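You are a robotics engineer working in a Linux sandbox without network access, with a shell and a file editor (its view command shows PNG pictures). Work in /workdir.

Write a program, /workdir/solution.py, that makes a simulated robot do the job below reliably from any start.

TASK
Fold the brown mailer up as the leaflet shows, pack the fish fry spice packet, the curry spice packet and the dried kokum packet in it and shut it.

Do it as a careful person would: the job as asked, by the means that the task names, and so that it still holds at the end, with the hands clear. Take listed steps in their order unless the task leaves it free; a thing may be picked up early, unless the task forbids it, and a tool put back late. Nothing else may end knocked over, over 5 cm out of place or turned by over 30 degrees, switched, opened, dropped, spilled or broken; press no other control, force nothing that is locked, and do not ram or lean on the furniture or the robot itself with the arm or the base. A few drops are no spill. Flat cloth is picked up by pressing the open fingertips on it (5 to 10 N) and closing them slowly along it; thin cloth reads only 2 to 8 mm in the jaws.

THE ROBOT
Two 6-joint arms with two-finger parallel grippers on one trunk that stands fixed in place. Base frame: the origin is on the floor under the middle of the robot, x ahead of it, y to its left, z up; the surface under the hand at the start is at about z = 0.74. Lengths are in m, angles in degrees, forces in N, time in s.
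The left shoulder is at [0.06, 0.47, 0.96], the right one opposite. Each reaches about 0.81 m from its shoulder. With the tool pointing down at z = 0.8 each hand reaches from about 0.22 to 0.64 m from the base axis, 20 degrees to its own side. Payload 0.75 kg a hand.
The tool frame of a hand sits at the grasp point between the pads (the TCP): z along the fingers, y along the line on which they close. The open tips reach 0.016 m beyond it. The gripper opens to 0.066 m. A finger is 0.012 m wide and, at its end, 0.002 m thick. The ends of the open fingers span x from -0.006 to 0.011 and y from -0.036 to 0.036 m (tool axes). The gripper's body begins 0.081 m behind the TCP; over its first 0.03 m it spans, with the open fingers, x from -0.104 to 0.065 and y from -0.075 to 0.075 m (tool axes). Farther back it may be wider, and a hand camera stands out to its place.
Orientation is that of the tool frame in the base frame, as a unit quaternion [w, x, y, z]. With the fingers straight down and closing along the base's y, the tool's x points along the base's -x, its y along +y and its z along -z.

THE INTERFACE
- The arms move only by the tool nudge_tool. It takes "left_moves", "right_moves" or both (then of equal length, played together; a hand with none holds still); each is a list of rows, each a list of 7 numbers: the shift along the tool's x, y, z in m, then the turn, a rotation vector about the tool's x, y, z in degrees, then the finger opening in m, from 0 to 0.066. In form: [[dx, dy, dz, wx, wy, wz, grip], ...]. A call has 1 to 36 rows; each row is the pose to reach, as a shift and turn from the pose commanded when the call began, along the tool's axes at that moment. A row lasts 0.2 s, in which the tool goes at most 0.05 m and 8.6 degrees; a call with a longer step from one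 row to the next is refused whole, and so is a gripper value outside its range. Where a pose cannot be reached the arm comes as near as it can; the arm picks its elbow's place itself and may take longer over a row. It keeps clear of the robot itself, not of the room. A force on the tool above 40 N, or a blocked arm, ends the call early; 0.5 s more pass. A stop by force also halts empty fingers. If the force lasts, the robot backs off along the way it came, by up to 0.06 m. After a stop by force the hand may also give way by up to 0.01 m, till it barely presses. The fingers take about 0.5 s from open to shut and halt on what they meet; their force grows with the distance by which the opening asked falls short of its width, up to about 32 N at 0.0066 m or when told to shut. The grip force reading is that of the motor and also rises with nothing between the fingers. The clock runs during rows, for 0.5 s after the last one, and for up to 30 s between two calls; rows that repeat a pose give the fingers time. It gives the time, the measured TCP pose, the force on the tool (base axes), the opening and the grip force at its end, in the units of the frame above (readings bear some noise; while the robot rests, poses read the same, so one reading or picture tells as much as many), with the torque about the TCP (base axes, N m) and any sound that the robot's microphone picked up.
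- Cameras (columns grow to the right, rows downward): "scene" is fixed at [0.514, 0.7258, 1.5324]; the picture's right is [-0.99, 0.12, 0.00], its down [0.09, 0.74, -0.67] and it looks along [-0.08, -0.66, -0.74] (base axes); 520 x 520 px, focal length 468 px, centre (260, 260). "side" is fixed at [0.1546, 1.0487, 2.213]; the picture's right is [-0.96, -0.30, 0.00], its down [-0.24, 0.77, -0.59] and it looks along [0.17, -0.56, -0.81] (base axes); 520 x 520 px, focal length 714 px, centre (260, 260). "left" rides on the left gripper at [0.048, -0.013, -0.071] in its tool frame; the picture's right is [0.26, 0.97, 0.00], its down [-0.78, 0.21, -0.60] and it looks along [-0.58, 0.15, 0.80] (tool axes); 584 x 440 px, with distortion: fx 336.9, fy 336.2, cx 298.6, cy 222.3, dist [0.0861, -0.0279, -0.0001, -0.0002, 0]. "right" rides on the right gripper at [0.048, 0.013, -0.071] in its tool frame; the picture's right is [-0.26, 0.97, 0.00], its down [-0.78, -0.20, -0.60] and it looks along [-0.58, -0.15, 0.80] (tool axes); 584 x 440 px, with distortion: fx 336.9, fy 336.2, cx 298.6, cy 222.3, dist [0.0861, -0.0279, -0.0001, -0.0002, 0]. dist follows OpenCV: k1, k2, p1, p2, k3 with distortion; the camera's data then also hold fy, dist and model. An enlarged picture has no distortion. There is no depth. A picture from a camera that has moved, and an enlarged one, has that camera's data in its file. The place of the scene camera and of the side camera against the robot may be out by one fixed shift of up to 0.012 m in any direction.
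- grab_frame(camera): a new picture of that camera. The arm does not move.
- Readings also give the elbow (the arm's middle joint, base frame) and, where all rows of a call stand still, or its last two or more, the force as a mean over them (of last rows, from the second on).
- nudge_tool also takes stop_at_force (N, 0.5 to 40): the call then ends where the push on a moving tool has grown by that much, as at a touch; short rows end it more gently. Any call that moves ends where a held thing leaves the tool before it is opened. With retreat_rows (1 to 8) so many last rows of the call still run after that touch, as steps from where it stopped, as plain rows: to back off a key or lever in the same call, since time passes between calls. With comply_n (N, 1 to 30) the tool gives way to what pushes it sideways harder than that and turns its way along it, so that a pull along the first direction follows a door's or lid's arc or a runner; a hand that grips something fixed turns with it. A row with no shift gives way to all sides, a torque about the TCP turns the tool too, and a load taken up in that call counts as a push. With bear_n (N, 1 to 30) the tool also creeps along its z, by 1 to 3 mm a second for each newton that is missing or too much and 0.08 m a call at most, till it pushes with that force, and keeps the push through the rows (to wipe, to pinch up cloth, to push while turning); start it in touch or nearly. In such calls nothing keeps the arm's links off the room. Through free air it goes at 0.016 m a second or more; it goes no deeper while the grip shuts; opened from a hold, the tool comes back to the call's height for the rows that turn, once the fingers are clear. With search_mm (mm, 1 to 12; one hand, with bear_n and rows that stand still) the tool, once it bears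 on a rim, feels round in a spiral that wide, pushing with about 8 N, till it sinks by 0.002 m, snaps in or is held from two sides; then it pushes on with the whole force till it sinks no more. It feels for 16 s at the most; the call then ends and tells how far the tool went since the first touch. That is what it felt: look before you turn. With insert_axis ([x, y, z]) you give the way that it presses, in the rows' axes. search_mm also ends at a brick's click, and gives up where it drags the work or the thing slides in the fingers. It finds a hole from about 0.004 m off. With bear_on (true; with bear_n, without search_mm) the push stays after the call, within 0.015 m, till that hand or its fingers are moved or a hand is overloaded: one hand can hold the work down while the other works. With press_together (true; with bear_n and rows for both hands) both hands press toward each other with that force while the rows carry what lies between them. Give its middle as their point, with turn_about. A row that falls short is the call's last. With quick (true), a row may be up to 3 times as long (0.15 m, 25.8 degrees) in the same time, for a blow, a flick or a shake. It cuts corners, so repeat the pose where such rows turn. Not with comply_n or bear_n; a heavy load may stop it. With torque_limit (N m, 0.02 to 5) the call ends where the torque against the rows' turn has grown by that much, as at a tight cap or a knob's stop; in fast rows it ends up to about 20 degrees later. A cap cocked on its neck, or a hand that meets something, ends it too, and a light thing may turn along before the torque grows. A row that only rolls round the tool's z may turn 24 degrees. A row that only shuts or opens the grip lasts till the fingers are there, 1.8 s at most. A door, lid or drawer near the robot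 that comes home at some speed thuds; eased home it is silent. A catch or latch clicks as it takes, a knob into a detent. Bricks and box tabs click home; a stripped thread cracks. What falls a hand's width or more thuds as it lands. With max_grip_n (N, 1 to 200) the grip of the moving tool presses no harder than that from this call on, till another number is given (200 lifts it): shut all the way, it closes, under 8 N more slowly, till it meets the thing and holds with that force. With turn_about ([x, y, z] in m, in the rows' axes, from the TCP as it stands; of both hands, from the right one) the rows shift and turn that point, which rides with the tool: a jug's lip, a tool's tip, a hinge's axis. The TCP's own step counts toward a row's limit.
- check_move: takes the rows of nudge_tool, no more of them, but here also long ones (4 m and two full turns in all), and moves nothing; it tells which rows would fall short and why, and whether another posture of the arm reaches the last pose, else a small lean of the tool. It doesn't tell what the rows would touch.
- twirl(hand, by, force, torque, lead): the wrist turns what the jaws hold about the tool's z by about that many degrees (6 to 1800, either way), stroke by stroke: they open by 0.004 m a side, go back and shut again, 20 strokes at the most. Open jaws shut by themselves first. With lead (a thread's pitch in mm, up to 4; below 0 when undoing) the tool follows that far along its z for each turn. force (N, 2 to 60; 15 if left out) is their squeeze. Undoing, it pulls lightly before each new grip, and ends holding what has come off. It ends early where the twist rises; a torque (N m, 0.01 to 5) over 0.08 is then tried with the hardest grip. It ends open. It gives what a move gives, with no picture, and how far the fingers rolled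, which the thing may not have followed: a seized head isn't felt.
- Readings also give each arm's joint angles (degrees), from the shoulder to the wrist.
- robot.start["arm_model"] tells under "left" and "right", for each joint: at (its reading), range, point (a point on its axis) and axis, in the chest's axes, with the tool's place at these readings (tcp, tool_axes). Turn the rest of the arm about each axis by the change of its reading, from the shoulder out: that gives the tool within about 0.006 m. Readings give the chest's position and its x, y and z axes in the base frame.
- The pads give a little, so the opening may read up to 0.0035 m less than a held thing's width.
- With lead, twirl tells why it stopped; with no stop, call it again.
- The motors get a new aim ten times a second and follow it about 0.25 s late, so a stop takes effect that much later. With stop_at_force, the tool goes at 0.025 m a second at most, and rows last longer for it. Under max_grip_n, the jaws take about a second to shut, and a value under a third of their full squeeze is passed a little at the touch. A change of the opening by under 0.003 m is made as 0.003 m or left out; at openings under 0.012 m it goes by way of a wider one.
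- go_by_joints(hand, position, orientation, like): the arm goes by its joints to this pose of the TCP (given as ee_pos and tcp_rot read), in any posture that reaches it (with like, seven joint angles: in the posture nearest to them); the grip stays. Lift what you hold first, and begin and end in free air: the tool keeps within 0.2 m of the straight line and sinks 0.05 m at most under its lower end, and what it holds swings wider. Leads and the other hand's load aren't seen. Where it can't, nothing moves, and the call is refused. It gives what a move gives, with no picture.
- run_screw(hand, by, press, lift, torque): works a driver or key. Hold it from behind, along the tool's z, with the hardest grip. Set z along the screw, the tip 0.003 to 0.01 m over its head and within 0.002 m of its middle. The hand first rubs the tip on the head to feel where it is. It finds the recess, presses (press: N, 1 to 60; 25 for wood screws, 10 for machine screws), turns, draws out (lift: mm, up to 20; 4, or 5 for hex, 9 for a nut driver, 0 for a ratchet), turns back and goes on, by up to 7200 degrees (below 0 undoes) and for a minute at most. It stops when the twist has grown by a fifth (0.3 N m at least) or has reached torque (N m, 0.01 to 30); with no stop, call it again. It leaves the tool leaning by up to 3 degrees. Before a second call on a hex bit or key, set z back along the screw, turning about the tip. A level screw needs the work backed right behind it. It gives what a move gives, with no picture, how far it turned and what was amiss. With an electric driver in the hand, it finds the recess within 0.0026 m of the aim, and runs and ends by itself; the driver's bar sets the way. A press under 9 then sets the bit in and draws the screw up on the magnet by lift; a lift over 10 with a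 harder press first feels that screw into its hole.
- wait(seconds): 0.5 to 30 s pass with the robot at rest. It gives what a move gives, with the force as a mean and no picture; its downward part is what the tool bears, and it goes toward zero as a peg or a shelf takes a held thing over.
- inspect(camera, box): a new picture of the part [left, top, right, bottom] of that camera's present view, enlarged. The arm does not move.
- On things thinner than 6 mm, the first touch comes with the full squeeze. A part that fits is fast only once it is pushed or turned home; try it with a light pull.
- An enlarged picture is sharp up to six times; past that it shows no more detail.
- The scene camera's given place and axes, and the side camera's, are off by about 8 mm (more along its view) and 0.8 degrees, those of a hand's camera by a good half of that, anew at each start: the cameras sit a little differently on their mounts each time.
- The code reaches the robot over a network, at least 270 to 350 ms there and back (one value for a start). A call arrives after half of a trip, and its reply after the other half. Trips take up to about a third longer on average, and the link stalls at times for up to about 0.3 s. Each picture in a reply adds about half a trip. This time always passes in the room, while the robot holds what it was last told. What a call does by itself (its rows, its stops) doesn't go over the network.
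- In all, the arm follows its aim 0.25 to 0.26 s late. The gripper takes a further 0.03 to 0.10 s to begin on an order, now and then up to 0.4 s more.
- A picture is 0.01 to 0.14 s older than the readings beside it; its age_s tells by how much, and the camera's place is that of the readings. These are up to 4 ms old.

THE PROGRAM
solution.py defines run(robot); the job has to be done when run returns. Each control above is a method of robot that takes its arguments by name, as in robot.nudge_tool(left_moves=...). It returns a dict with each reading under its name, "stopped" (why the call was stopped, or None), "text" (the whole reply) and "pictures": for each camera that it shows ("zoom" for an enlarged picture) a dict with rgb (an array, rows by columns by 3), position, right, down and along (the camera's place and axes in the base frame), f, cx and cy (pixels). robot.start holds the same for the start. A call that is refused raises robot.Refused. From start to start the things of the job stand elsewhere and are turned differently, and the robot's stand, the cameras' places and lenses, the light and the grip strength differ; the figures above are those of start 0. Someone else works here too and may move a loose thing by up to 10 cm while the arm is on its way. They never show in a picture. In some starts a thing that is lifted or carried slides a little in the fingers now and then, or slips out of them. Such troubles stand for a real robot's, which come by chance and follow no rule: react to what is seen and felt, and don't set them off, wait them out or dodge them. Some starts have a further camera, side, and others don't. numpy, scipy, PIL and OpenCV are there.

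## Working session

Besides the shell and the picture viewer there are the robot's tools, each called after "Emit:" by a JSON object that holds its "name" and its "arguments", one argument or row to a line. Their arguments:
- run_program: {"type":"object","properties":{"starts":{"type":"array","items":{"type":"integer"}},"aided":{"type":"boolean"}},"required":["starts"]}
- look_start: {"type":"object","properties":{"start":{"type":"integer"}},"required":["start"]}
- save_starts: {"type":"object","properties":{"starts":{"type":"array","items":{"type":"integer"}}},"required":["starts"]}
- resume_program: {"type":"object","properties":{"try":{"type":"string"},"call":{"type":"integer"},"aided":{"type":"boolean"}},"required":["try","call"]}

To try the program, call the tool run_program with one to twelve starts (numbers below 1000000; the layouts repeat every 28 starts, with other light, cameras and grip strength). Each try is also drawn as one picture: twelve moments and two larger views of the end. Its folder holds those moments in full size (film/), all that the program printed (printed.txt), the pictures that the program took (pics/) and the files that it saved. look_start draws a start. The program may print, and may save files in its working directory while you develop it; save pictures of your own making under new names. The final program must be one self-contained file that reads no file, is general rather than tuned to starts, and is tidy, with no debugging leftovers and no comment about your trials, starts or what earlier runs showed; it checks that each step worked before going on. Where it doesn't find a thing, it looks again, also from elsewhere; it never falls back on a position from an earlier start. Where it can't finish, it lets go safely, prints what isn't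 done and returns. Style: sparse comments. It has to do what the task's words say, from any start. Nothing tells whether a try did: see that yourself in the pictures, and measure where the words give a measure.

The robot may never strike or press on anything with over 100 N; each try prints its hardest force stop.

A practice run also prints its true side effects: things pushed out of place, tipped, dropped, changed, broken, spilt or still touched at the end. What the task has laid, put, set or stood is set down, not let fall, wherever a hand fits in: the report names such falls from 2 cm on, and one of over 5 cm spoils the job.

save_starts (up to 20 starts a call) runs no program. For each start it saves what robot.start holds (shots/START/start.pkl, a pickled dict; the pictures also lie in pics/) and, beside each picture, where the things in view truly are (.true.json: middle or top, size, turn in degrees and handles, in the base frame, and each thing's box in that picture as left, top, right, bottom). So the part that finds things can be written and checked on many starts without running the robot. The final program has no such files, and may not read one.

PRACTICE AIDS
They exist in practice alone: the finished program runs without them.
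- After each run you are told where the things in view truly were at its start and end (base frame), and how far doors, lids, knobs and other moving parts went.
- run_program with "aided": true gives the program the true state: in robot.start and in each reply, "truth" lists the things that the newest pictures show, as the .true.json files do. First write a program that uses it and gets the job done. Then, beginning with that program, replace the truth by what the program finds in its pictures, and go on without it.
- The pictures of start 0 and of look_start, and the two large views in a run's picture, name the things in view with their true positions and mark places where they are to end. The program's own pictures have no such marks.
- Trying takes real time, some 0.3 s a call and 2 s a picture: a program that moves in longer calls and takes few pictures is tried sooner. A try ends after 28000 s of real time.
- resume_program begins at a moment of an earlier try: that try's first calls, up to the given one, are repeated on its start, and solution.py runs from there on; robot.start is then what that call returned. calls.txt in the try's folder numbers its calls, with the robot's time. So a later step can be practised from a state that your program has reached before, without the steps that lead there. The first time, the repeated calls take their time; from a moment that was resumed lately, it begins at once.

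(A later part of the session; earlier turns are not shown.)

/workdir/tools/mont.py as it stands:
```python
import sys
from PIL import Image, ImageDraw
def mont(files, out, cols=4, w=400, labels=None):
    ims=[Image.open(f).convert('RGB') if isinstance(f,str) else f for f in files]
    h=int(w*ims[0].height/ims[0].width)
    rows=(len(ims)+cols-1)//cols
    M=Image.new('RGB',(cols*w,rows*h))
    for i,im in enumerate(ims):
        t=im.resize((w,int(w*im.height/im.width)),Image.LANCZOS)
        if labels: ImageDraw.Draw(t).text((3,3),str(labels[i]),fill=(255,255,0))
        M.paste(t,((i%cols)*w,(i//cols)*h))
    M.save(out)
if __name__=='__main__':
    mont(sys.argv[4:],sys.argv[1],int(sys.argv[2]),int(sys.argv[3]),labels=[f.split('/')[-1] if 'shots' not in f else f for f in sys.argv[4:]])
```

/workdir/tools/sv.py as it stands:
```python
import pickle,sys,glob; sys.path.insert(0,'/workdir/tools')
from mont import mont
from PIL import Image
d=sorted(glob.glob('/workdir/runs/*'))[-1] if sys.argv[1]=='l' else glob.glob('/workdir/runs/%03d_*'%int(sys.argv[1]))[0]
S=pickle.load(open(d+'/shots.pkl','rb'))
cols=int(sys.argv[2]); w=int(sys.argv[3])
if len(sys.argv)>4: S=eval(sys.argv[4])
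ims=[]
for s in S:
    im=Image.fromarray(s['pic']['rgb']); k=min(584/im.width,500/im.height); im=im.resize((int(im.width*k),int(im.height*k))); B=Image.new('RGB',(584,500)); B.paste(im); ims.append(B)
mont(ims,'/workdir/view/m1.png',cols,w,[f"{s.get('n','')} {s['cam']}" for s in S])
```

```bash
cd /workdir; cat src/m_steps.py
```

```text
# ---------------------------------------------------------------- the job

class Job:
    """Points and leans are given in the mailer's frame for the left hand, and are mirrored for the right."""

    def __init__(self, robot):
        self.rig = Rig(robot)
        self.left, self.right = self.rig.left, self.rig.right
        self.scene = Scene(self.rig)

    def place(self, point, pose=None):
        x, y, yaw = self.scene.pose if pose is None else pose
        return np.array([x, y, TABLE]) + rot_z(yaw) @ point

    def towards(self, arm, vector):
        return rot_z(self.scene.pose[2]) @ (np.array(vector, float) * [1, arm.side, 1])

    def at(self, arm, point, lean, grip=0.0, finger=0):
        """Pose with one fingertip, or the middle between both, at a point."""
        mirror = np.diag([1, arm.side, 1])
        axes = rot_z(self.scene.pose[2]) @ mirror @ (tool(*lean) if np.ndim(lean) == 1 else lean) @ mirror
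        return self.place(mirror @ point) - axes @ (TIP + [0, arm.side * finger * grip / 2, 0]), axes, grip

    def view(self, arm, point, heading, slant, distance):
        """Pose from which the hand's camera sees a point between the open fingers."""
        p, axes, _ = self.at(arm, point, (heading, slant - 27))
        sight = np.array([-0.455, 0.117 * arm.side, 0.883])
        p = p + axes @ (TIP - sight * distance - [0.048, -0.013 * arm.side, -0.071])
        wrist = (p - axes[:, 2] * arm.HAND - arm.shoulder) * [1, 1, 0]
        span = np.linalg.norm(wrist)
        farthest = np.sqrt(0.58 ** 2 - (p[2] - axes[2, 2] * arm.HAND - arm.shoulder[2]) ** 2)
        return p - wrist * max(0, 1 - farthest / span), axes, OPEN

    def look(self, arm, *view, still=False, **options):
        if view:
            arm.travel(self.view(arm, *view))
        if not still:
            self.scene.loosen()
        return self.scene.look(arm, **options)

    def press(self, poses, force):
        """Bring hands down on what lies at their poses and keep them pressing: {arm: pose}."""
        poses = {arm: (p + UP * lowest(axes), axes, grip) for arm, (p, axes, grip) in poses.items()}
        self.rig.go({arm: [(p + UP * 0.008, *rest)] for arm, (p, *rest) in poses.items()})
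        self.rig.go({arm: [pose] for arm, pose in poses.items()}, push=-UP * force, step=0.004)
        for _ in range(3):
            gaps = {arm: max(0, arm.aim[0][2] - arm.read()[0][2]) for arm in poses}
            if max(gaps.values()) < 0.002:
                return
            self.rig.go({arm: [arm.shifted(-UP * gap)] for arm, gap in gaps.items()}, push=-UP * force)

    def hold(self, arm, point, lean, force=18):
        pose = self.at(arm, point, lean)
        arm.travel((pose[0] + UP * 0.09, *pose[1:]))
        self.press({arm: pose}, force)

    def leave(self, *arms, height=0.1):
        self.rig.go({arm: [(arm.read()[0] + UP * z, *arm.aim[1:]) for z in (0, 0.004, height)] for arm in arms})

    def slide(self, goal, left_pins, right_pins):
        """Pin flat parts of the mailer with both hands and move it to goal (x, y, yaw)."""
        start = self.scene.pose
        steps = np.linspace(start, start + 1.1 * (goal - start), 5)
        paths = {}
        for arm, pins in ((self.left, left_pins), (self.right, right_pins)):
            for pin in pins:
                path = [arm.pointing(self.place([*pin, 2 * HALF], step)) for step in steps]
                if all(p[0] > 0.25 and arm.solve(p, axes) is not None for p, axes, _ in path):
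                    paths[arm] = path
                    break
            else:
                raise Trouble('the mailer is out of reach')
        self.rig.travel({arm: (path[0][0] + UP * 0.09, *path[0][1:]) for arm, path in paths.items()})
        self.press({arm: path[0] for arm, path in paths.items()}, 9)
        moves = {arm: (arm.sent, []) for arm in paths}
        heights = {arm: arm.read()[0][2] - path[0][0][2] - lowest(path[0][1]) for arm, path in paths.items()}
        for i in range(5):
            for arm, path in paths.items():
                p, axes, grip = path[i]
                way = (path[max(i, 1)][0] - path[max(i, 1) - 1][0]) * [1, 1, 0]
                moves[arm][1].extend(arm.rows([(p + UP * (heights[arm] + lowest(axes)), axes, grip)], step=0.01,
                                              push=9 * (0.55 * way / (np.linalg.norm(way) + 0.002) - UP), dwell=0.2))
            count = max(len(rows) for _, rows in moves.values())
            for _, rows in moves.values():
                rows.extend(rows[-1:] * (count - len(rows)))
        self.rig.play(moves)
        self.leave(*paths)
        self.scene.expect_pose(goal, 0.005 + 0.15 * np.linalg.norm((goal - start)[:2]), 2 + 0.15 * abs(goal - start)[2])

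    def near(self, goal):
        return np.abs((self.scene.pose - goal) / [0.012, 0.01, 4]).max() < 1

    def pry(self, edge, length, angle):
        """Slide an open left fingertip along the table against a flat flap's edge and lift that by friction."""
        arm, way = self.left, self.towards(self.left, (0, -1, 0))
        p, axes, _ = self.at(arm, (*edge, 0), (-90, 7, -90), OPEN, 1)
        goal = self.place((*edge, 0))

        def pose(ahead, height):
            return p + way * ahead + UP * height, axes, OPEN

        arm.travel(pose(-0.011, 0.07))
        arm.go(pose(-0.011, 0.02), pose(-0.009, 0.008), step=0.015)
        arm.go(pose(-0.007, 0), push=-UP * 4, step=0.003)
        floor = min(0.001, (arm.tip(1) - goal)[2])
        L = []; rec = lambda: L.append('%.1f/%.1f' % tuple((arm.tip(1) - goal) @ np.column_stack([way, UP]) * 1e3)); rec()  #dev
        arm.go(pose(0, floor), push=way * 8 - UP * 3.5, step=0.002, dwell=0.2)
        rec()  #dev
        ahead, start, rows = np.clip((arm.tip(1) - goal) @ way, 0, 0.004), arm.sent, []
        for a in np.radians(np.r_[0, 4, 9:angle:8, angle]):
            rows += arm.rows([pose(ahead + length * (1 - np.cos(a)), floor + length * np.sin(a))],
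                             push=7 * (way * np.cos(a) - UP * np.sin(a)))
        self.rig.play({arm: (start, rows)})
        rec(); self.mark('pried ' + ' '.join(L))  #dev
        arm.go(arm.shifted(-way * 0.004 + UP * 0.002), arm.shifted(-way * 0.025 + UP * 0.02))

    def lift_flap(self, creases, edge, length, angle):
        """Pry a flap on the left up until its creases stay bent."""
        view = (*edge, 0), -45, 45, 0.22
        for _ in range(4):
            self.pry(edge, length, angle)
            self.look(self.left, *view, **{name: (0, 24 / len(creases)) for name in creases})
            if sum(self.scene.angles[name] for name in creases) > 15:
                return
        raise Trouble('a flap stays flat on the table')

    def find(self):
        self.scene.expect_pose((0.35, 0.18, 0), 0.1, 30)
        self.right.jump((np.array([0.3, -0.2, 1.0]), tool(45), OPEN))
        self.left.jump(self.view(self.left, (0.04, 0, 0), -35, 25, 0.42))
        self.look(self.left, search=True)
        self.look(self.left, (0.05, 0, 0), -80, 50, 0.3, still=True)
        self.look(self.left, (0.08, 0.03, 0), 0, 40, 0.26, still=True)
        self.left.travel(self.view(self.left, (0.05, 0, 0), -60, 45, 0.4))
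        yaw = self.scene.pose[2]
        self.look(self.right, (0.03, 0.05, 0), yaw - 90, 55, 0.3, still=True)
        self.look(self.right, (0.03, 0.08, 0), yaw - 35, 45, 0.27, still=True)

    def square_up(self):
        goal = np.array([np.clip(self.scene.pose[0] - 0.02, 0.295, 0.34), 0.25, 0])
        for _ in range(4):
            if self.near(goal):
                return
            self.slide(goal, [(0.175, 0.12), (0.09, 0.12), (0, 0.14)], [(0, -0.215), (0, -0.14), (0.088, -0.12), (0, -0.07)])
            self.look(self.left, (0.08, 0.05, 0), -50, 35, 0.32, search=True)

    def by_flap(self, name, point, skew, **angles):
        """Pose of the left hand that pinches a flap on the left, for these crease angles."""
        axes, shift = frames(angles)[name]
        return self.at(self.left, axes @ [*point, 0] + shift, axes @ tool(skew - 90, 90, -90))

    def by_wing(self, *stations):
        return [self.by_flap('lwing', (0.18, 0.12), -max(0, back + lid - 30) / 2, back=back, lid=lid, lwing=wing)
                for back, lid, wing in stations]

    def pinch(self, pose):
        """Take a flap on the left between the fingertips, coming from the left."""
        arm, (p, axes, _) = self.left, pose
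        away = self.towards(arm, (0, 0.045, 0))
        arm.travel((p + away + UP * 0.04, axes, 0.036))
        arm.go((p + away, axes, 0.036), (p, axes, 0.036), step=0.015)
        arm.go((p, axes, 0.0), dwell=0.4)
        self.mark('pinched %.1f' % (arm.width() * 1e3))  #dev

    def unpinch(self, *poses):
        arm = self.left
        self.mark('farthest')  #dev
        arm.go(*poses, step=0.02)
        arm.go(arm.shifted(grip=0.036))
        arm.go(arm.shifted(self.towards(arm, (0, 0.07, 0.03))))

    def lead(self, there, dwell, back):
        """Pinch a flap at the first pose, lead it there, pause, and let it go on the way back."""
        self.pinch(there[0])
        self.left.go(*there[1:], step=0.02, dwell=dwell)
        self.unpinch(*back)

    def lift_wing(self):
        self.hold(self.right, (0.09, 0.12, 0.003), (-58, 42, 0))
        self.look(self.left)
        self.lift_flap(['lwing'], (0.182, 0.1555), 0.0631, 54)
        self.leave(self.right, height=0.03)

    def raise_back(self):
        self.hold(self.right, (max(-0.01, 0.305 - self.scene.pose[0]), 0.05, 0.003), (-50, 42, 0))
        self.look(self.left)
        self.lead(self.by_wing((0, 0, 45), (20, 7, 40), (45, 7, 30), (70, 3, 20), (100, -10, 10)), 2,
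                  self.by_wing((70, -5, 15), (50, -3, 20)))
        self.leave(self.right)
        self.scene.expect(8, lid=-3, lwing=10)
        self.look(self.left, (0.06, 0.03, 0.04), -60, 50, 0.32, back=(0, 25, 45))

    def move_out(self):
        goal = np.array([0.39, 0.25, -6])
        for _ in range(3):
            if self.near(goal):
                return
            self.slide(goal, [(0, 0.225)], [(0, -0.215)])
            self.look(self.left, (0.04, 0.03, 0.04), -60, 50, 0.32)

    def set_back(self):
        self.hold(self.right, (-0.028, 0.06, 0.003), (-62, 45, 0))
        self.look(self.left)
        now = self.scene.angles
        self.lead(self.by_wing((now['back'], now['lid'], 22), (75, -5, 15), (92, -12, 10), (112, -30, 5), (132, -48, 0), (158, -68, -10)),
                  8, self.by_wing((135, -58, -10), (110, -48, -10), (84, -35, -5)))
        self.leave(self.right, height=0.04)
        self.scene.expect(10, lid=-30, lwing=0, rwing=-5, lbe=-15, rbe=-15)
        self.look(self.left, (0.04, 0.03, 0.05), -60, 55, 0.32, back=(45, 65, 82))
        zoom(self)  #dev

    def pushing(self, arm, angles, name, edge, depth, lean, grip, finger, aside=0):
        """Pose in which a finger's flank bears on a panel's free edge, or its tip on the panel's outer face."""
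        axes, shift = frames(angles)[name]
        heading, tilt = lean
        flank = tool(heading, tilt + (5 if finger > 0 else -20))[:, 2]
        way = flank if flank @ axes[:, 2] < 0 else axes @ rot_z(heading)[:, 0]
        tip = axes @ [*edge, -HALF] + shift + depth * way - 0.003 * (finger < 0) * tool(heading, tilt + 90)[:, 2]
        return self.at(arm, tip, rot_y(-aside) @ tool(heading, tilt, -90), grip, finger)

    def sweep_front(self):
        arm = self.left
        path = [self.pushing(arm, {'front': a}, 'front', (-0.125, -0.025), min(0.014, 0.0735 * np.radians(a) - 0.005),
                             (0, np.interp(a, (50, 135), (6, 28))), np.interp(a, (70, 120), (OPEN, 0.03)), 1)
                for a in np.linspace(self.scene.angles['front'], 146, 12)]
        start = path[0][0] + self.towards(arm, (-0.008, 0, 0))
        arm.travel((start + UP * 0.06, *path[0][1:]))
        arm.go((start, *path[0][1:]), step=0.02)
        arm.go(*path, step=0.015, dwell=6)
        self.mark('front held')  #dev
        arm.go(*path[:3:-1], (path[4][0] + self.towards(arm, (-0.01, 0, 0.07)), *path[4][1:]), step=0.02)

    def lift_front(self):
        def by_ear(*stations):
            return [self.by_flap('lfe', (-0.092, 0.123), 0.6 * front, front=front, lfe=ear) for front, ear in stations]

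        self.hold(self.right, (0.018, 0.068, 0.003), (-76, 46, 0))
        self.look(self.left, (-0.06, 0.1, 0), -60, 40, 0.26)
        self.lift_flap(['lfe'], (-0.085, 0.148), 0.048, 66)
        self.lead(by_ear((0, 50), (25, 50), (50, 45), (68, 35)), 1, by_ear((45, 30), (32, 28)))
        self.scene.expect(8, lfe=22)
        self.look(self.left, (-0.06, 0.03, 0.02), -70, 45, 0.26, front=(0, 28))

    def raise_front(self):
        self.leave(self.right, height=0.01)
        self.press({self.right: self.at(self.right, (0.024, 0.093, 0.003), (-76, 45, 0))}, 18)
        self.look(self.left)
        self.sweep_front()
        self.leave(self.right, height=0.002)
        self.right.go(self.right.shifted(self.towards(self.right, (0, 0.09, 0.06))))
        self.scene.expect(15, lfe=-10, rfe=-15)
        self.look(self.left, (-0.01, 0.03, 0.04), -70, 50, 0.3, front=(15, 40, 60, 82))
        zoom(self)  #dev

    def hold_front(self):
        arm, lean = self.right, (-90, 45, 0)
        p, axes, grip = self.at(arm, on(self.scene.angles, 'front', -0.107, 0.04), lean, 0.05)
        arm.travel((p - 0.05 * axes[:, 2], axes, grip))
        arm.go((p, axes, grip))
        pose = self.at(arm, (-0.0515, 0.04, 0.056), lean)
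        arm.go(pose, step=0.004, dwell=0.6)
        arm.go(pose, push=-UP * 8)
        self.scene.expect(3, front=88)
        self.scene.expect_pose()
        self.look(self.left, (0, 0.07, 0.03), -80, 50, 0.27)

    def fold_ear(self, arm, end):
        """Push an ear (end: 1 back, -1 front) round with one finger and pinch it flat against its wall."""
        def pose(angle, radius, gap):
            c, s = np.cos(np.radians(angle)), np.sin(np.radians(angle))
            inside = radius * s - 0.004 * c
            return self.at(arm, (end * (0.0515 - inside), 0.1 + radius * c + 0.004 * s, 0.014), (-90, 50, 0),
                           max(0, inside + gap), -end)

        path = [pose(a, 0.03, 0.014) for a in (-45, -10, 20, 45, 70, 90, 110)] + [pose(135, 0.025, 0.008)]
        p, axes, _ = self.at(arm, (end * 0.05, 0.084, 0.014), (-90, 50, 0))
        out = self.towards(arm, (0, 0.05, 0.02))
        arm.travel((path[0][0] + out, *path[0][1:]))
        arm.go(*path, step=0.012)
        self.mark('ear round')  #dev
        arm.go((p, axes, 0.0), step=0.006, dwell=1)
        self.mark('ear pinched')  #dev
        arm.go(*path[:4:-1], (path[5][0] + out, *path[5][1:]), step=0.012)
        self.mark('ear free')  #dev

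    def left_ears(self):
        for end, name in ((1, 'lbe'), (-1, 'lfe')):
            self.fold_ear(self.left, end)
            self.look(self.left, (0, 0.09, 0.03), -90, 40, 0.25, **{name: (0, 50, 75, 100)})
        zoom(self)  #dev

    def roll(self, arm, stations):
        """Poses that lead the inner wall through stations (outer wall, knee, tilt, opening)."""
        return [self.pushing(arm, {'lout': out, 'ltop': knee / 2, 'lin': knee / 2}, 'lin', (-0.018, 0.2555), 0.024,
                             (-90, tilt), grip, -1, 6) for out, knee, tilt, grip in stations]

    def left_side(self):
        arm = self.left
        self.look(arm, (0, 0.17, 0), -80, 35, 0.27)
        self.lift_flap(['ltop', 'lin'], (-0.026, 0.2555), 0.0757, 70)
        path = self.roll(arm, [(0, 26, 30, 0), (0, 40, 30, 0), (0, 55, 30, 0), (25, 60, 30, 0), (50, 60, 25, 0.02), (70, 65, 15, 0.05),
                               (85, 80, 5, OPEN), (90, 100, 0, OPEN), (90, 120, 0, 0.056), (90, 140, 0, 0.044), (90, 160, 0, 0.028)])
        start = path[0][0] + self.towards(arm, (0, 0.012, 0.002))
        arm.travel((start + UP * 0.06, *path[0][1:]))
        arm.go((start, *path[0][1:]))
        for pose in path:
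            arm.go(pose, step=0.012)
            self.mark('roll')  #dev
        zoom(self)  #dev
        arm.go(self.at(arm, (-0.018, 0.1, 0.024), rot_y(-6) @ tool(-90, 0, -90)), step=0.004, dwell=1)
        self.mark('clicked')  #dev
        zoom(self)  #dev

    STAGES = (find, square_up, lift_wing, raise_back, move_out, set_back, lift_front, raise_front, hold_front, left_ears, left_side)
```

```bash
cd /workdir; cat src/c_sight.py; cat src/z_dev.py
```

```text
# ---------------------------------------------------------------- fitting shapes to pictures

class Picture:
    """A camera picture as brightness and warmth of colour, with the dark robot masked out."""

    def __init__(self, shot):
        self.rgb = shot['rgb']
        self.place = np.array(shot['position'], float)
        self.axes = np.column_stack([shot['right'], shot['down'], shot['along']])
        self.focal = np.array([shot['f'], shot.get('fy', shot['f'])])
        self.centre = np.array([shot['cx'], shot['cy']]) - 0.5
        self.bend = shot.get('dist', (0, 0))[:2]
        self.logs = np.log(cv2.GaussianBlur(self.rgb.astype(np.float32), (0, 0), 0.7) + 4)
        self.light = self.logs.mean(2)
        self.warm = self.logs[..., 0] - self.logs[..., 2]
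        tint = np.maximum(0, cv2.GaussianBlur(self.warm, (0, 0), 2) - np.percentile(self.warm, 20) - 0.05)
        dark = (self.light + 3 * tint < np.percentile(self.light, 75) - 0.9).astype(np.uint8)
        dark = cv2.morphologyEx(dark, cv2.MORPH_OPEN, np.ones((7, 7)))
        self.free = 1 - cv2.dilate(dark, np.ones((9, 9))).astype(np.float32)

    def pixels(self, points):
        """Where points given in the camera's axes appear."""
        flat = points[..., :2] / np.maximum(points[..., 2:], 1e-3)
        square = np.minimum((flat ** 2).sum(-1, keepdims=True), 1.5)
        return flat * (1 + self.bend[0] * square + self.bend[1] * square ** 2) * self.focal + self.centre

    def hide(self, points):
        """Mask out a solid whose corners are given in the camera's axes."""
        hull = cv2.convexHull(self.pixels(points).round().astype(np.int32))
        cv2.fillConvexPoly(self.free, hull, 0)
        cv2.polylines(self.free, [hull], True, 0, 7)

    def sample(self, layer, pixels):
        flat = pixels.reshape(len(pixels), -1, 2).astype(np.float32)
        values = cv2.remap(layer, flat[..., 0], flat[..., 1], cv2.INTER_LINEAR)
        return values.reshape(pixels.shape[:-1] + layer.shape[2:])

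    def across(self, ends, normals, offsets, *layers):
        """Mean profiles of the layers across line pieces."""
        line = ends[:, :1] + (ends[:, 1:] - ends[:, :1]) * np.linspace(0, 1, 9)[:, None]
        grid = line[:, :, None] + (offsets[..., None] * normals[:, None])[:, None]
        return [self.sample(layer, grid).mean(1) for layer in layers]


def drop(profiles, width):
    """Height of a downward step at each place of the profiles."""
    return -2.5 * width * gaussian_filter1d(profiles, width, axis=1, order=1)


def dip(profiles, width):
    return 2.8 * width ** 2 * gaussian_filter1d(profiles, width, axis=1, order=2)


def peaks(scores, offsets, count=5):
    """Offsets and heights of each profile's highest peaks."""
    before, here, after = scores[:, :-2], scores[:, 1:-1], scores[:, 2:]
    heights = np.where((here > before) & (here >= after) & (before > 0) & (after > 0), here, 0)
    places = offsets[:, 1:-1] + (offsets[:, 1:2] - offsets[:, :1]) * (before - after) / np.minimum(
        2 * (before - 2 * here + after), -1e-6)
    best = np.argsort(-heights, 1)[:, :count]
    return np.take_along_axis(places, best, 1), np.take_along_axis(heights, best, 1)


def associate(slopes, places, odds, noise, mean, cov, beam=60):
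    """Kalman filter over the pieces that follows the likeliest choices among their peaks."""
    means, covs, scores = mean[None], cov[None], np.zeros(1)
    for i in np.argsort(-odds.max(1) ** 2 / (odds.sum(1) + 1)):
        gains = covs @ slopes[i]
        spread = (gains @ slopes[i] + noise[i] ** 2)[:, None]
        errors = places[i] - (means @ slopes[i])[:, None]
        options = np.log(odds[i] + 1e-9) - errors ** 2 / (2 * spread) - np.log(2 * np.pi * spread) / 2
        options = np.column_stack([options, np.full(len(means), MISSED)])
        settled = spread < 4 * noise[i] ** 2
        options[settled & (options < options.max(1, keepdims=True))] = -np.inf
        options += scores[:, None]
        best = np.argsort(-options.ravel())[:beam]
        parent, choice = np.divmod(best[options.ravel()[best] > options.max() - 25], options.shape[1])
        step = gains[parent] / spread[parent] * (choice < odds.shape[1])[:, None]
        means = means[parent] + step * errors[parent, choice % odds.shape[1]][:, None]
        covs = covs[parent] - step[:, :, None] * gains[parent][:, None]
        scores = options[parent, choice]
    return means[0], covs[0], scores[0]


MISSED = -0.7


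def fit(picture, shape, mean, cov, limit=60, rounds=3):
    """Improve an estimate so that the shape's lines lie on those of the picture.

    shape(x) picks line pieces and returns a function that gives their ends in the camera's axes,
    a point on the inner side of each, and a function that rates profiles across them.
    """
    x, result = mean, (mean, cov, 0.0)
    for turn in range(rounds):
        ends_at, inner, rate = shape(x)
        points = ends_at(x)
        ends = picture.pixels(points)
        middle, run = ends.mean(1), ends[:, 1] - ends[:, 0]
        length = np.linalg.norm(run, axis=1)
        normals = run[:, ::-1] * [1, -1] / (length[:, None] + 1e-9)
        normals *= np.where(((picture.pixels(inner) - middle) * normals).sum(1) > 0, -1, 1)[:, None]
        slopes = np.column_stack([((picture.pixels(ends_at(x + 1e-5 * e)).mean(1) - middle) * normals).sum(1) / 1e-5
                                  for e in np.eye(len(x))])
        doubt = np.sqrt(((slopes @ cov) * slopes).sum(1))
        reach = np.clip(3 * doubt, 5, limit) if turn < rounds - 1 else np.full(len(doubt), 5)
        spacing = np.clip(0.0008 * picture.focal[0] / np.maximum(points[:, :, 2].mean(1), 0.02), 1, 2.5)
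        offsets = spacing[:, None] * np.arange(-reach.max() - 6, reach.max() + 7)
        scores, worth, noise = rate(ends, normals, offsets)
        scores = scores * (np.abs(offsets) < (reach + 3 * spacing)[:, None])
        places, heights = peaks(scores, offsets)
        odds = worth[:, None] * np.minimum(heights, 1.3) ** 2 * np.minimum(length / 15, 1)[:, None]
        use = (points[:, :, 2].min(1) > 0.03) & (length > 4) & (odds.max(1) > 0.5)
        if not use.any():
            break
        step, after, score = associate(slopes[use], places[use], odds[use], (noise * spacing)[use], mean - x, cov)
        picture.shown = ends, normals, use, places, odds, slopes @ step  #dev
        x = x + step
        result = x, after, score
    return result


def cut_lines():
    """Short pieces of the blank's edges and creases: panel, both ends, outward direction, is a crease."""
    pieces = []
    for index, (name, (_, _, _, outline)) in enumerate(PANELS.items()):
        corners = np.array(outline)
        hinges = [(np.array(point), np.array(axis)) for other, (parent, point, axis, _) in PANELS.items()
                  if parent and name in (other, parent)]
        for a, b in zip(corners, np.roll(corners, -1, 0)):
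            length = np.linalg.norm(b - a)
            way = (b - a) / length
            out = way[::-1] * [1, -1]
            out *= np.sign(out @ (a - corners.mean(0)))
            crease = [i for i, (point, axis) in enumerate(hinges) if abs(axis @ out) < 1e-6 and abs((a - point) @ out) < 1e-3]
            if length < 0.018 or crease and (name == 'base' or crease[0] > 0):
                continue
            cuts = np.linspace(0.003, length - 0.003, max(1, round(length / 0.024)) + 1)
            pieces += [(index, [a + way * s, a + way * t], out, bool(crease)) for s, t in zip(cuts, cuts[1:])]
    base = list(PANELS).index('base')
    pieces += [(base, [(-0.009, y), (0.009, y)], (0, np.sign(y)), True) for y in (SLOT, -SLOT)]
    panel, ends, out, crease = map(np.array, zip(*pieces))
    return panel, np.pad(ends, ((0, 0), (0, 0), (0, 1))), np.pad(out, ((0, 0), (0, 1))), crease


SLOT = 0.0972
LINES = cut_lines()


def depths(rays, axes, shifts):
    """How far along the rays, in their own lengths, each panel is met."""
    result = np.full((len(PANELS), len(rays)), np.inf)
    for i, (_, _, _, outline) in enumerate(PANELS.values()):
        t = (shifts[i] @ axes[i][:, 2]) / (rays @ axes[i][:, 2] + 1e-12)
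        local = ((rays * t[:, None] - shifts[i]) @ axes[i])[:, None, :2] - outline
        sides = np.roll(outline, -1, 0) - np.array(outline)
        turns = np.sign(sides[:, 0] * local[..., 1] - sides[:, 1] * local[..., 0])
        inside = (np.abs(turns.sum(1)) == len(outline)) & (t > 0)
        result[i, inside] = t[inside]
    return result


def mailer_shape(picture, placed, angles):
    """The mailer's visible lines; placed(x) gives each panel's axes and shift in the camera's axes."""
    def shape(x):
        panel, ends, out, crease = LINES
        bend = np.clip(np.r_[0, angles(x)][panel], -100, 100) * crease
        axes, shifts = placed(x)
        middle = np.einsum('nij,nj->ni', axes[panel], ends.mean(1)) + shifts[panel]
        outward = np.einsum('nij,nj->ni', axes[panel], out)
        facing = -np.sign((axes[panel][:, :, 2] * middle).sum(1))
        distance = np.linalg.norm(middle, axis=1)
        seen = depths(middle, axes, shifts).min(0) > 1 - 0.005 / distance
        backed = np.isfinite(depths(middle + outward * 0.004, axes, shifts).min(0))
        slant = -(outward * middle).sum(1) / distance * ~crease
        mitre = UP - out * np.tan(np.radians(bend / 2))[:, None]
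        pick = np.r_[np.flatnonzero(seen), np.flatnonzero(seen & (slant > 0.25))]
        cut = np.arange(len(pick)) >= seen.sum()
        side = np.where((slant[pick] > 0) & ~cut, -1, 1) * facing[pick]
        ends = ends[pick] + (side[:, None] * HALF * mitre[pick])[:, None]
        panel, crease, backed, bent = panel[pick], crease[pick], backed[pick], np.abs(bend[pick]) > 20

        def ends_at(y):
            axes, shifts = placed(y)
            return np.einsum('nij,nkj->nki', axes[panel], ends) + shifts[panel][:, None]

        def rate(pixels, normals, offsets):
            light, warm, free = picture.across(pixels, normals, offsets, picture.light, picture.warm, picture.free)
            outline = (1.5 * drop(warm, 1.6) - 0.5 * drop(warm, 4.5)) / 0.18
            line = dip(light, 1.8) / np.where(crease, 0.06, 0.15)[:, None]
            step = drop(light, 1.2) / 0.2
            scores = np.select([kind[:, None] for kind in (cut, crease & bent, crease, backed)],
                               [0.6 * step, 0.5 * line + 1.5 * np.abs(step), line, np.maximum(line, np.abs(step))], outline)
            scores = scores * (minimum_filter1d(free, 5, axis=1) > 0.8)
            return scores, np.where(crease | backed | cut, 15, 40), np.where(backed & ~crease, 1.3, 0.9)

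        return ends_at, (middle - outward * 0.004)[pick], rate
    return shape


def finger_edge(side, front, outer, back):
    """Point on one of an open finger's four long edges, so far back from its tip, in the tool's axes."""
    return [0.0075 + 0.215 * back if front else -0.002 - 0.346 * back,
            side * (0.0357 + 0.4 * back if outer else 0.033 + 0.092 * back), 0.016 - back]


def finger_shape(picture, seen):
    """The outline of the open fingers; seen(x, points) takes points from the tool's axes to the camera's."""
    ends = []
    for side in (1, -1):
        ends += [[finger_edge(side, edge, edge, back + step) for step in (0.001, 0.008)]
                 for edge in (True, False) for back in (0, 0.008, 0.016, 0.024)]
        ends += [[(x + step, side * 0.033, 0.016) for step in (0, 0.0038)] for x in (-0.001, 0.0028)]
    ends = np.array(ends)
    back = 0.02 - ends[:, :, 2].mean(1)
    inner = np.column_stack([np.full(len(ends), 0.003), np.sign(ends[:, 0, 1]) * (0.034 + 0.2 * back), 0.016 - back])

    def rate(pixels, normals, offsets):
        light, = picture.across(pixels, normals, offsets, picture.light)
        within = ((pixels > 3) & (pixels < np.array(picture.light.shape[::-1]) - 4)).all((1, 2))
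        return -drop(light, 1.0) / 0.7 * within[:, None], np.full(len(light), 60), np.full(len(light), 0.8)

    return lambda x: (lambda y: seen(y, ends), seen(x, inner), rate)


def find_blank(picture, place, axes):
    """The place and turn at which the flat blank's outline best matches a picture."""
    cell, first = 0.004, np.array([-0.2, -0.5])
    grid = np.stack(np.meshgrid(*(a + cell * np.arange(330) for a in first), [TABLE], indexing='ij'), -1)[:, :, 0]
    local = (grid - place) @ axes
    pixels = picture.pixels(local)
    warm = cv2.GaussianBlur(picture.sample(picture.warm, pixels), (0, 0), 1.5)
    free = cv2.erode(picture.sample(picture.free, pixels), np.ones((5, 5))) * (local[..., 2] > 0.1)
    slope = np.stack(np.gradient(warm), -1)
    slope *= (free / np.maximum(np.linalg.norm(slope, axis=-1), 0.025))[..., None]
    slope = cv2.GaussianBlur(slope, (0, 0), 1)
    _, ends, out, crease = LINES
    flat = [np.array(a) for a in zip(*frames({}).values())]
    bare = ~crease & np.isinf(depths(ends.mean(1) + out * 0.004 - UP, flat[0], flat[1] - UP).min(0))
    best = (-np.inf, None)
    for yaw in range(-75, 76, 3):
        scores = np.zeros((170, 170))
        for point, normal in zip(ends.mean(1)[bare] @ rot_z(yaw).T, out[bare] @ rot_z(yaw).T):
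            i, j = 80 + np.round(point[:2] / cell).astype(int)
            scores -= slope[i:i + 170, j:j + 170] @ normal[:2]
        if scores.max() > best[0]:
            best = (scores.max(), [*(first + cell * (80 + np.array(np.unravel_index(scores.argmax(), scores.shape)))), yaw])
    return best[1]


class Scene:
    """One joint estimate of the arms' and cameras' errors, the mailer's place and its creases' angles."""

    CREASES = list(PANELS)[1:]
    ARM = [0.4, 0.4, 0.5, 2.5, 2.5, 2.5] + [0.0025] * 3 + [0.005] * 3 + [0.005] * 3
    JITTER = [0.0008] * 3 + [0.003] * 3
    POSE = slice(30, 33)

    def __init__(self, rig):
        self.rig = rig
        self.cov = np.diag(self.ARM * 2 + [1, 1, 90] + [0.2] * len(self.CREASES)) ** 2
        self.x = np.zeros(len(self.cov))
        self.mounted = set()

    @property
    def pose(self):
        return self.x[self.POSE].copy()

    @property
    def angles(self):
        return dict(zip(self.CREASES, self.x[33:]))

    def assume(self, index, value, doubt):
        self.x[index] = value
        self.cov[index] = self.cov[:, index] = 0
        self.cov[index, index] = doubt ** 2

    def expect(self, doubt, **angles):
        for name, angle in angles.items():
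            self.assume(33 + self.CREASES.index(name), angle, doubt)

    def expect_pose(self, pose=None, shift=0.006, turn=2.5):
        for i, (value, doubt) in enumerate(zip(self.pose if pose is None else pose, (shift, shift, turn))):
            self.assume(30 + i, value, doubt)

    def camera(self, arm, picture):
        """Functions of the estimate: the camera's place and axes in the tool's frame and in the room."""
        p, axes = arm.reading()
        place, turned = axes.T @ (picture.place - p), axes.T @ picture.axes
        first = 0 if arm.side > 0 else 15

        def on_tool(x):
            return place + x[first + 9:first + 12], rot(x[first + 12:first + 15]) @ turned

        def in_room(x):
            (p, axes), (c, view) = arm.read(x[first:first + 9]), on_tool(x)
            jitter = np.r_[x[len(self.x):], np.zeros(6)]
            return p + axes @ c + jitter[:3], rot(jitter[3:6]) @ axes @ view

        return on_tool, in_room

    def snap(self, arm):
        """Take a picture with the fingers open; the first ones also show how the camera sits on the hand."""
        picture = Picture(self.rig.robot.grab_frame(camera=arm.name)['pictures'][arm.name])
        on_tool, in_room = self.camera(arm, picture)

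        def seen(x, points):
            place, axes = on_tool(x)
            return (points - place) @ axes

        if arm not in self.mounted:
            x, cov, score = fit(picture, finger_shape(picture, seen), self.x, self.cov)
            note(f'fingers {score:.0f}')  #dev
            if score > 25:
                self.x, self.cov = x, cov
                self.mounted.add(arm)
        for side in (1, -1):
            picture.hide(seen(self.x, np.array([finger_edge(side, front, outer, back) for front in (True, False)
                                                for outer in (True, False) for back in (0, 0.055)])))
        return picture, in_room

    def loosen(self):
        """Allow for the mailer having shifted and its raised panels having settled."""
        raised = [on(self.angles, name, *np.mean(PANELS[name][3], 0))[2] > 0.004 for name in self.CREASES]
        self.cov += np.diag(np.r_[np.zeros(30), 0.003, 0.003, 1, 3 * np.array(raised)]) ** 2

    def look(self, arm, search=False, needed=15, **guesses):
        """Fit the mailer to a new picture from this hand, and tell whether it was made out.

        Guesses give for some creases a row of angles to start from; the best fit counts.
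        """
        picture, in_room = self.snap(arm)
        if search:
            self.expect_pose(find_blank(picture, *in_room(self.x)), 0.03, 4)

        def placed(x):
            place, axes = in_room(x)
            turn, origin = rot_z(x[32]), np.array([x[30], x[31], TABLE])
            turns, shifts = map(np.array, zip(*frames(dict(zip(self.CREASES, x[33:]))).values()))
            return axes.T @ turn @ turns, (shifts @ turn.T + origin - place) @ axes

        n, fits = len(self.x), []
        BEFORE.append(dict(x=self.x.copy(), cov=self.cov.copy(), shot=len(SHOTS) - 1, guesses=guesses))  #dev
        for angles in zip(*guesses.values()) if guesses else [()]:
            self.expect(9, **dict(zip(guesses, angles)))
            fits.append(fit(picture, mailer_shape(picture, placed, lambda x: x[33:n]), np.r_[self.x, np.zeros(6)],
                            block_diag(self.cov, np.diag(self.JITTER) ** 2), 25 if search else 60))
            fits[-1] += (getattr(picture, 'shown', None),)  #dev
        self.scores = [round(f[2]) for f in fits]  #dev
        x, cov, score = max(fits, key=lambda result: result[2])[:3]
        self.picture, self.score, picture.shown = picture, score, max(fits, key=lambda result: result[2])[3]  #dev
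        if score >= needed:
            self.x, self.cov = x[:n], cov[:n, :n]
            self.rig.left.error, self.rig.right.error = x[:9], x[15:24]
        self.report(arm)  #dev
        return score >= needed
import pickle, sys, traceback, base64
np.set_printoptions(precision=4,suppress=True,linewidth=200)
LOG=open('log.txt','w'); NOTE=open('notes.txt','w'); SHOTS=[]; CALLS=[]; T={}; SEEN=[]; BEFORE=[]; CHECK={}
SHORT={'front wall':'front','back wall':'back','lid':'lid','tuck flap':'tuck'}
for _s in('left','right'): SHORT.update({f'{_s} {a}':_s[0]+b for a,b in(('front ear','fe'),('back ear','be'),('outer wall','out'),('wall top','top'),('inner wall','in'),('lid wing','wing'))})
KNOWN={'stopped','text','clock','chest position','chest axes','pictures','truth','stops so far'}
def say(*a): print(*a,file=LOG,flush=True)
def note(*a): say('##',*a); print(*a,file=NOTE,flush=True)
def absorb(r):
    if r.get('truth'): SEEN[:]=[]
    for t in r.get('truth') or []:
        n=t['name'].replace('brown mailer ',''); n=SHORT.get(n,n); T[n]=t; SEEN.append(n)
def tangles(): return ' '.join('%s=%.0f'%(n,T[n]['now']) for n in sorted(SEEN) if abs(T[n].get('now',0))>1.5)
def tframe():
    m=T['brown mailer']; return np.array([*m['centre'][:2],TABLE]),(m['yaw']+90+90)%180-90
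def tbox(): return '%.0f %.0f %.0f %.0f/%.0f'%(*(np.array(T['brown mailer']['centre'])-[0,0,.7415])*1e3,tframe()[1],T['brown mailer'].get('tilt',0)) if 'brown mailer' in SEEN else ''
class Spy:
    def __init__(s,robot): s.r=robot; s.start=robot.start; s.Refused=robot.Refused; s.last=robot.start; absorb(robot.start)
    def __getattr__(s,name):
        def call(**k):
            r=getattr(s.r,name)(**k); absorb(r); d={a:b for a,b in r.items() if a not in('pictures','text')}; d['call']=(name,k); CALLS.append(d)
            if 'left_ee_pos' in r: s.last=d
            for p in r.get('pictures',{}).values(): SHOTS.append(dict(cam=k.get('camera'),box=k.get('box'),pic=p,r={a:b for a,b in s.last.items() if a!='pictures'},n=len(CALLS),T={n:T[n] for n in SEEN}))
            return r
        return call
def _log(s,arms):
    r=s.state
    for a in arms: say(len(CALLS),'%.0fs'%r['clock'],a.name[0],(a.read()[0]*1e3).round().astype(int),((a.read()[0]-a.aim[0])*1e3).round().astype(int),'F',a.force().round().astype(int),'w%.1f'%(a.width()*1e3),r['stopped'] or '',*[f'{k}: {v}' for k,v in r.items() if k not in KNOWN and not k.startswith(('left','right'))],'|',tbox(),tangles())
    for k,v in r.items():
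        if 'out of reach' in k: note(len(CALLS),'REACH',k[:5],v[:150])
Rig.log=_log
def _mark(s,tag,cam=None):
    if cam: s.rig.robot.grab_frame(camera=cam)
    note(len(CALLS),tag,'|',tbox(),tangles())
Job.mark=_mark
def _report(s,arm):
    d=(s.pose-[*tframe()[0][:2],tframe()[1]])*[1e3,1e3,1] if 'brown mailer' in SEEN else s.pose*[1e3,1e3,1]; sd=np.sqrt(np.diag(s.cov))[33:]
    A=[f"{n}={a:.0f}"+(f"({T[n]['now']:.0f})" if n in SEEN else '')+('?'*int(e>3)) for (n,a),e in zip(s.angles.items(),sd) if abs(a)>2.5 or n in SEEN and abs(T[n]['now'])>2.5]
    note(len(CALLS),'look',arm.name[0],'/'.join(map(str,s.scores)),'%.0f %.0f %.1f'%tuple(d),*A)
Scene.report=_report
def zoom(job,cam='side',size=.22):
    P=job.pics; cam=cam if cam in P else 'scene'; c=P[cam]; d=job.place([0,0,.06])-c['position']; z=d@c['along']; u=c['f']*(d@c['right'])/z+c['cx']; v=c['f']*(d@c['down'])/z+c['cy']; w=min(250,c['f']*size/z)
    u=np.clip(u,w,520-w); v=np.clip(v,w,520-w); job.rig.robot.inspect(camera=cam,box=[int(u-w),int(v-w),int(u+w),int(v+w)])
def _plain(o): return {k:v for k,v in vars(o).items() if k not in('rig','scene','left','right','picture','mounted','robot')}
def checkpoint(j,name):
    st={k:v for k,v in j.rig.state.items() if k not in('pictures','text','truth','arm_model')}
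    CHECK[name]=pickle.dumps(dict(n=len(CALLS),job=_plain(j),scene=_plain(j.scene),left=_plain(j.left),right=_plain(j.right),state=st,mounted=[a.name for a in j.scene.mounted]))
    pickle.dump(CHECK,open('check.pkl','wb')); note(len(CALLS),'%.0fs'%st['clock'],'>>',name)
def run(robot):
    try:
        spy=Spy(robot); stages=[f for f in Job.STAGES]; names=[f.__name__ for f in stages]; first=0
        if RESUME:
            c=pickle.loads(base64.b64decode(RESUME[1])); spy.start=spy.last=c['state']; j=Job(spy); first=names.index(RESUME[0]); CALLS.extend([None]*c['n'])
            for o,k in((j,'job'),(j.scene,'scene'),(j.left,'left'),(j.right,'right')): vars(o).update(c[k])
            j.scene.mounted={getattr(j,h) for h in c['mounted']}
        else: j=Job(spy); j.pics={k:{a:b for a,b in p.items() if a!='rgb'} for k,p in robot.start['pictures'].items()}
        for f in stages[first:]:
            checkpoint(j,f.__name__)
            if f.__name__==STOP: break
            f(j)
        else: checkpoint(j,'end')
    except Exception as e:
        note('FAILED',repr(e)[:200],[(f.name,f.lineno) for f in traceback.extract_tb(e.__traceback__)][1:]); print('FAILED',repr(e)[:100])
    finally: pickle.dump(SHOTS,open('shots.pkl','wb')); pickle.dump(CALLS,open('log.pkl','wb')); pickle.dump(BEFORE,open('before.pkl','wb'))
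```

Emit:
{"name": "resume_program", "arguments": {
  "try": "032_start23",
  "call": 156,
  "aided": true
}}

```text
start 23: the program ran to its end; ended at 312 s after 21 calls; force stops 0; side effects: spice mailer right back ear is still touched; spice mailer left inner is still touched; picture: runs/042_start23/film.png
truly, at the start (base frame, m): brown mailer middle [0.397, 0.313, 0.741], turned -111.0 degrees; fish fry spice packet middle [0.327, -0.259, 0.752], turned 6.0 degrees; brown mailer inside top [0.4, 0.312, 0.743], turned -111.0 degrees; curry spice packet middle [0.322, -0.164, 0.752], turned -1.0 degrees; dried kokum packet middle [0.317, -0.069, 0.752], turned 5.0 degrees; narrow parcel tray middle [0.322, -0.164, 0.745], turned 3.0 degrees; brown mailer right front ear middle [0.272, 0.23, 0.741], turned to -0.0 degrees (shut 90.0, open 0.0); brown mailer right outer wall middle [0.347, 0.183, 0.741], turned to -0.0 degrees (shut 90.0, open 0.0); brown mailer right inner wall middle [0.319, 0.109, 0.741], turned to 0.0 degrees (shut 90.0, open 0.0); brown mailer front wall middle [0.315, 0.345, 0.741], turned to -0.0 degrees (shut 90.0, open 0.0); brown mailer right wall top middle [0.332, 0.145, 0.741], turned to 0.0 degrees (shut 90.0, open 0.0); brown mailer right back ear middle [0.434, 0.168, 0.741], turned to 0.0 degrees (shut 90.0, open 0.0); brown mailer back wall middle [0.479, 0.282, 0.741], turned to -0.0 degrees (shut 90.0, open 0.0); brown mailer left front ear middle [0.359, 0.459, 0.741], turned to -0.0 degrees (shut 90.0, open 0.0); brown mailer right lid wing middle [0.516, 0.141, 0.741], turned to 0.0 degrees (shut 90.0, open 0.0); brown mailer left outer wall middle [0.446, 0.444, 0.741], turned to -0.0 degrees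 (shut 90.0, open 0.0)
truly, at the end (base frame, m): brown mailer middle [0.401, 0.239, 0.746], turned -99.0 degrees; fish fry spice packet middle [0.324, -0.267, 0.752], turned 5.0 degrees; brown mailer inside top [0.405, 0.238, 0.748], turned -99.0 degrees; curry spice packet middle [0.32, -0.172, 0.752], turned -2.0 degrees; dried kokum packet middle [0.317, -0.077, 0.752], turned 4.0 degrees; brown mailer left wall top middle [0.417, 0.336, 0.826], turned to 50.8 degrees (shut 90.0, open 0.0); brown mailer left inner wall middle [0.415, 0.322, 0.795], turned to 108.1 degrees (shut 90.0, open 0.0); brown mailer right back ear middle [0.419, 0.115, 0.775], turned to 35.2 degrees (shut 90.0, open 0.0); brown mailer left front ear middle [0.384, 0.342, 0.789], turned to 89.3 degrees (shut 90.0, open 0.0); brown mailer left outer wall middle [0.418, 0.34, 0.788], turned to 89.0 degrees (shut 90.0, open 0.0); brown mailer right outer wall middle [0.379, 0.101, 0.741], turned to 2.8 degrees (shut 90.0, open 0.0); brown mailer left back ear middle [0.445, 0.332, 0.786], turned to 89.7 degrees (shut 90.0, open 0.0); brown mailer right wall top middle [0.372, 0.062, 0.741], turned to 0.7 degrees (shut 90.0, open 0.0); brown mailer right front ear middle [0.324, 0.126, 0.775], turned to -3.7 degrees (shut 90.0, open 0.0); brown mailer right inner wall middle [0.366, 0.024, 0.742], turned to -0.3 degrees (shut 90.0, open 0.0); brown mailer right lid wing middle [0.459, 0.104, 0.853], turned to -10.0 degrees (shut 90.0, open 0.0)
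truly, parts that move: brown mailer right front ear turns from 90 (shut) to 0 (open) degrees: -0 at the start, -3.7 to -0 on the way, -3.7 at the end; brown mailer right outer wall turns from 90 (shut) to 0 (open) degrees: -0 at the start, -0 to 3.1 on the way, 2.8 at the end; brown mailer right inner wall turns from 90 (shut) to 0 (open) degrees: 0 at the start, -0.3 to 0 on the way, -0.3 at the end; brown mailer front wall turns from 90 (shut) to 0 (open) degrees: -0 at the start, -0 to 90.3 on the way, 87.9 at the end; brown mailer right wall top turns from 90 (shut) to 0 (open) degrees: 0 at the start, 0 to 0.7 on the way, 0.7 at the end; brown mailer right back ear turns from 90 (shut) to 0 (open) degrees: 0 at the start, -17.9 to 36 on the way, 35.2 at the end; brown mailer back wall turns from 90 (shut) to 0 (open) degrees: -0 at the start, -0 to 80.9 on the way, 80.9 at the end; brown mailer left front ear turns from 90 (shut) to 0 (open) degrees: -0 at the start, -0 to 90.1 on the way, 89.3 at the end
```

```bash
cd /workdir; ./nt | sed 's/lwing.*//'; ./lg | grep -v '^##' | grep -i -E 'sound|click|heard|LEAN'; python3 tools/sv.py l 1 700
```

```text
== 042_start23
156 278s >> exp
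159 shut [-2. 1. -.] F [-1. 1. -.] w 10.9 | 398 239 0 -10/0 back=81 front=90 lbe=90 lfe=90 lin=122 lout=90 ltop=53 
161 free [-1. 1. .] F [-1. -. .] w 9.0 | 399 238 0 -10/0 back=81 front=90 lbe=90 lfe=90 lin=121 lout=90 ltop=58 
163 at ear [. -2. 2.] F [-2. -4. 1.] w 50.6 | 399 238 0 -10/0 front=90 lbe=90 lfe=90 lin=120 lout=90 ltop=60 rbe=-18 rwing=-10
164 ear [3. -2. 3.] F [-2. -6. 4.] w 2.6 | 403 240 2 -9/2 front=90 lbe=90 lfe=90 lin=119 lout=90 ltop=60 rbe=36 rfe=-3 rwing=-10
165 6 [7. -4. 3.] F [. -3. 12.] w 2.9 | 402 240 1 -9/1 lbe=90 lfe=90 lin=119 lout=90 ltop=60 rbe=35 rfe=-3 rwing=-10
166 12 [8. -5. 3.] F [2. 1. 16.] w 3.2 | 402 240 1 -9/1 lbe=90 lfe=90 lin=119 lout=90 ltop=60 rbe=34 rfe=-3 rwing=-10
167 16 [8. -6. 3.] F [3. . 19.] w 3.2 | 402 240 1 -9/1 lbe=90 lfe=90 lin=119 lout=90 ltop=60 rbe=32 rfe=-3 rwing=-10
169 drag [-. 3. -1.] F [4. . 12.] w 9.0 | 401 240 -1 -9/0 front=88 lbe=90 lfe=90 lin=119 lout=90 ltop=61 rbe=35 rfe=-3 rwing=-10
170 open [. -1. 1.] F [. -2. -3.] w 16.0 | 402 239 4 -9/3 lbe=90 lfe=90 lin=120 lout=90 ltop=54 rbe=35 rfe=-3 rout=3 rwing=-10
172 shut [. -1. 2.] F [3. -2. .] w 9.6 | 402 239 5 -9/3 lbe=90 lfe=90 lin=123 lout=90 ltop=54 rbe=35 rfe=-4 rout=3 rwing=-10
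173 4 [-1. 1. .] F [-1. . 3.] w 8.3 | 401 239 4 -9/3 lbe=90 lfe=90 lin=119 lout=90 ltop=61 rbe=35 rfe=-4 rout=3 rwing=-10
174 10 [-1. 1. -.] F [-2. 1. 4.] w 9.3 | 401 239 4 -9/3 lbe=90 lfe=90 lin=118 lout=90 ltop=62 rbe=35 rfe=-4 rout=3 rwing=-10
175 16 [. 1. .] F [-3. 3. 7.] w 11.8 | 401 239 4 -9/3 lbe=90 lfe=90 lin=118 lout=90 ltop=62 rbe=35 rfe=-4 rout=3 rwing=-10
176 22 [1. 1. .] F [-3. 4. 8.] w 15.0 | 401 239 4 -9/3 lbe=90 lfe=90 lin=118 lout=90 ltop=62 rbe=35 rfe=-4 rout=3 rwing=-10
177 40 | 401 239 4 -9/3 lbe=90 lfe=89 lin=108 lout=89 ltop=51 rbe=35 rfe=-4 rout=3 rwing=-10
177 312s >> end
```

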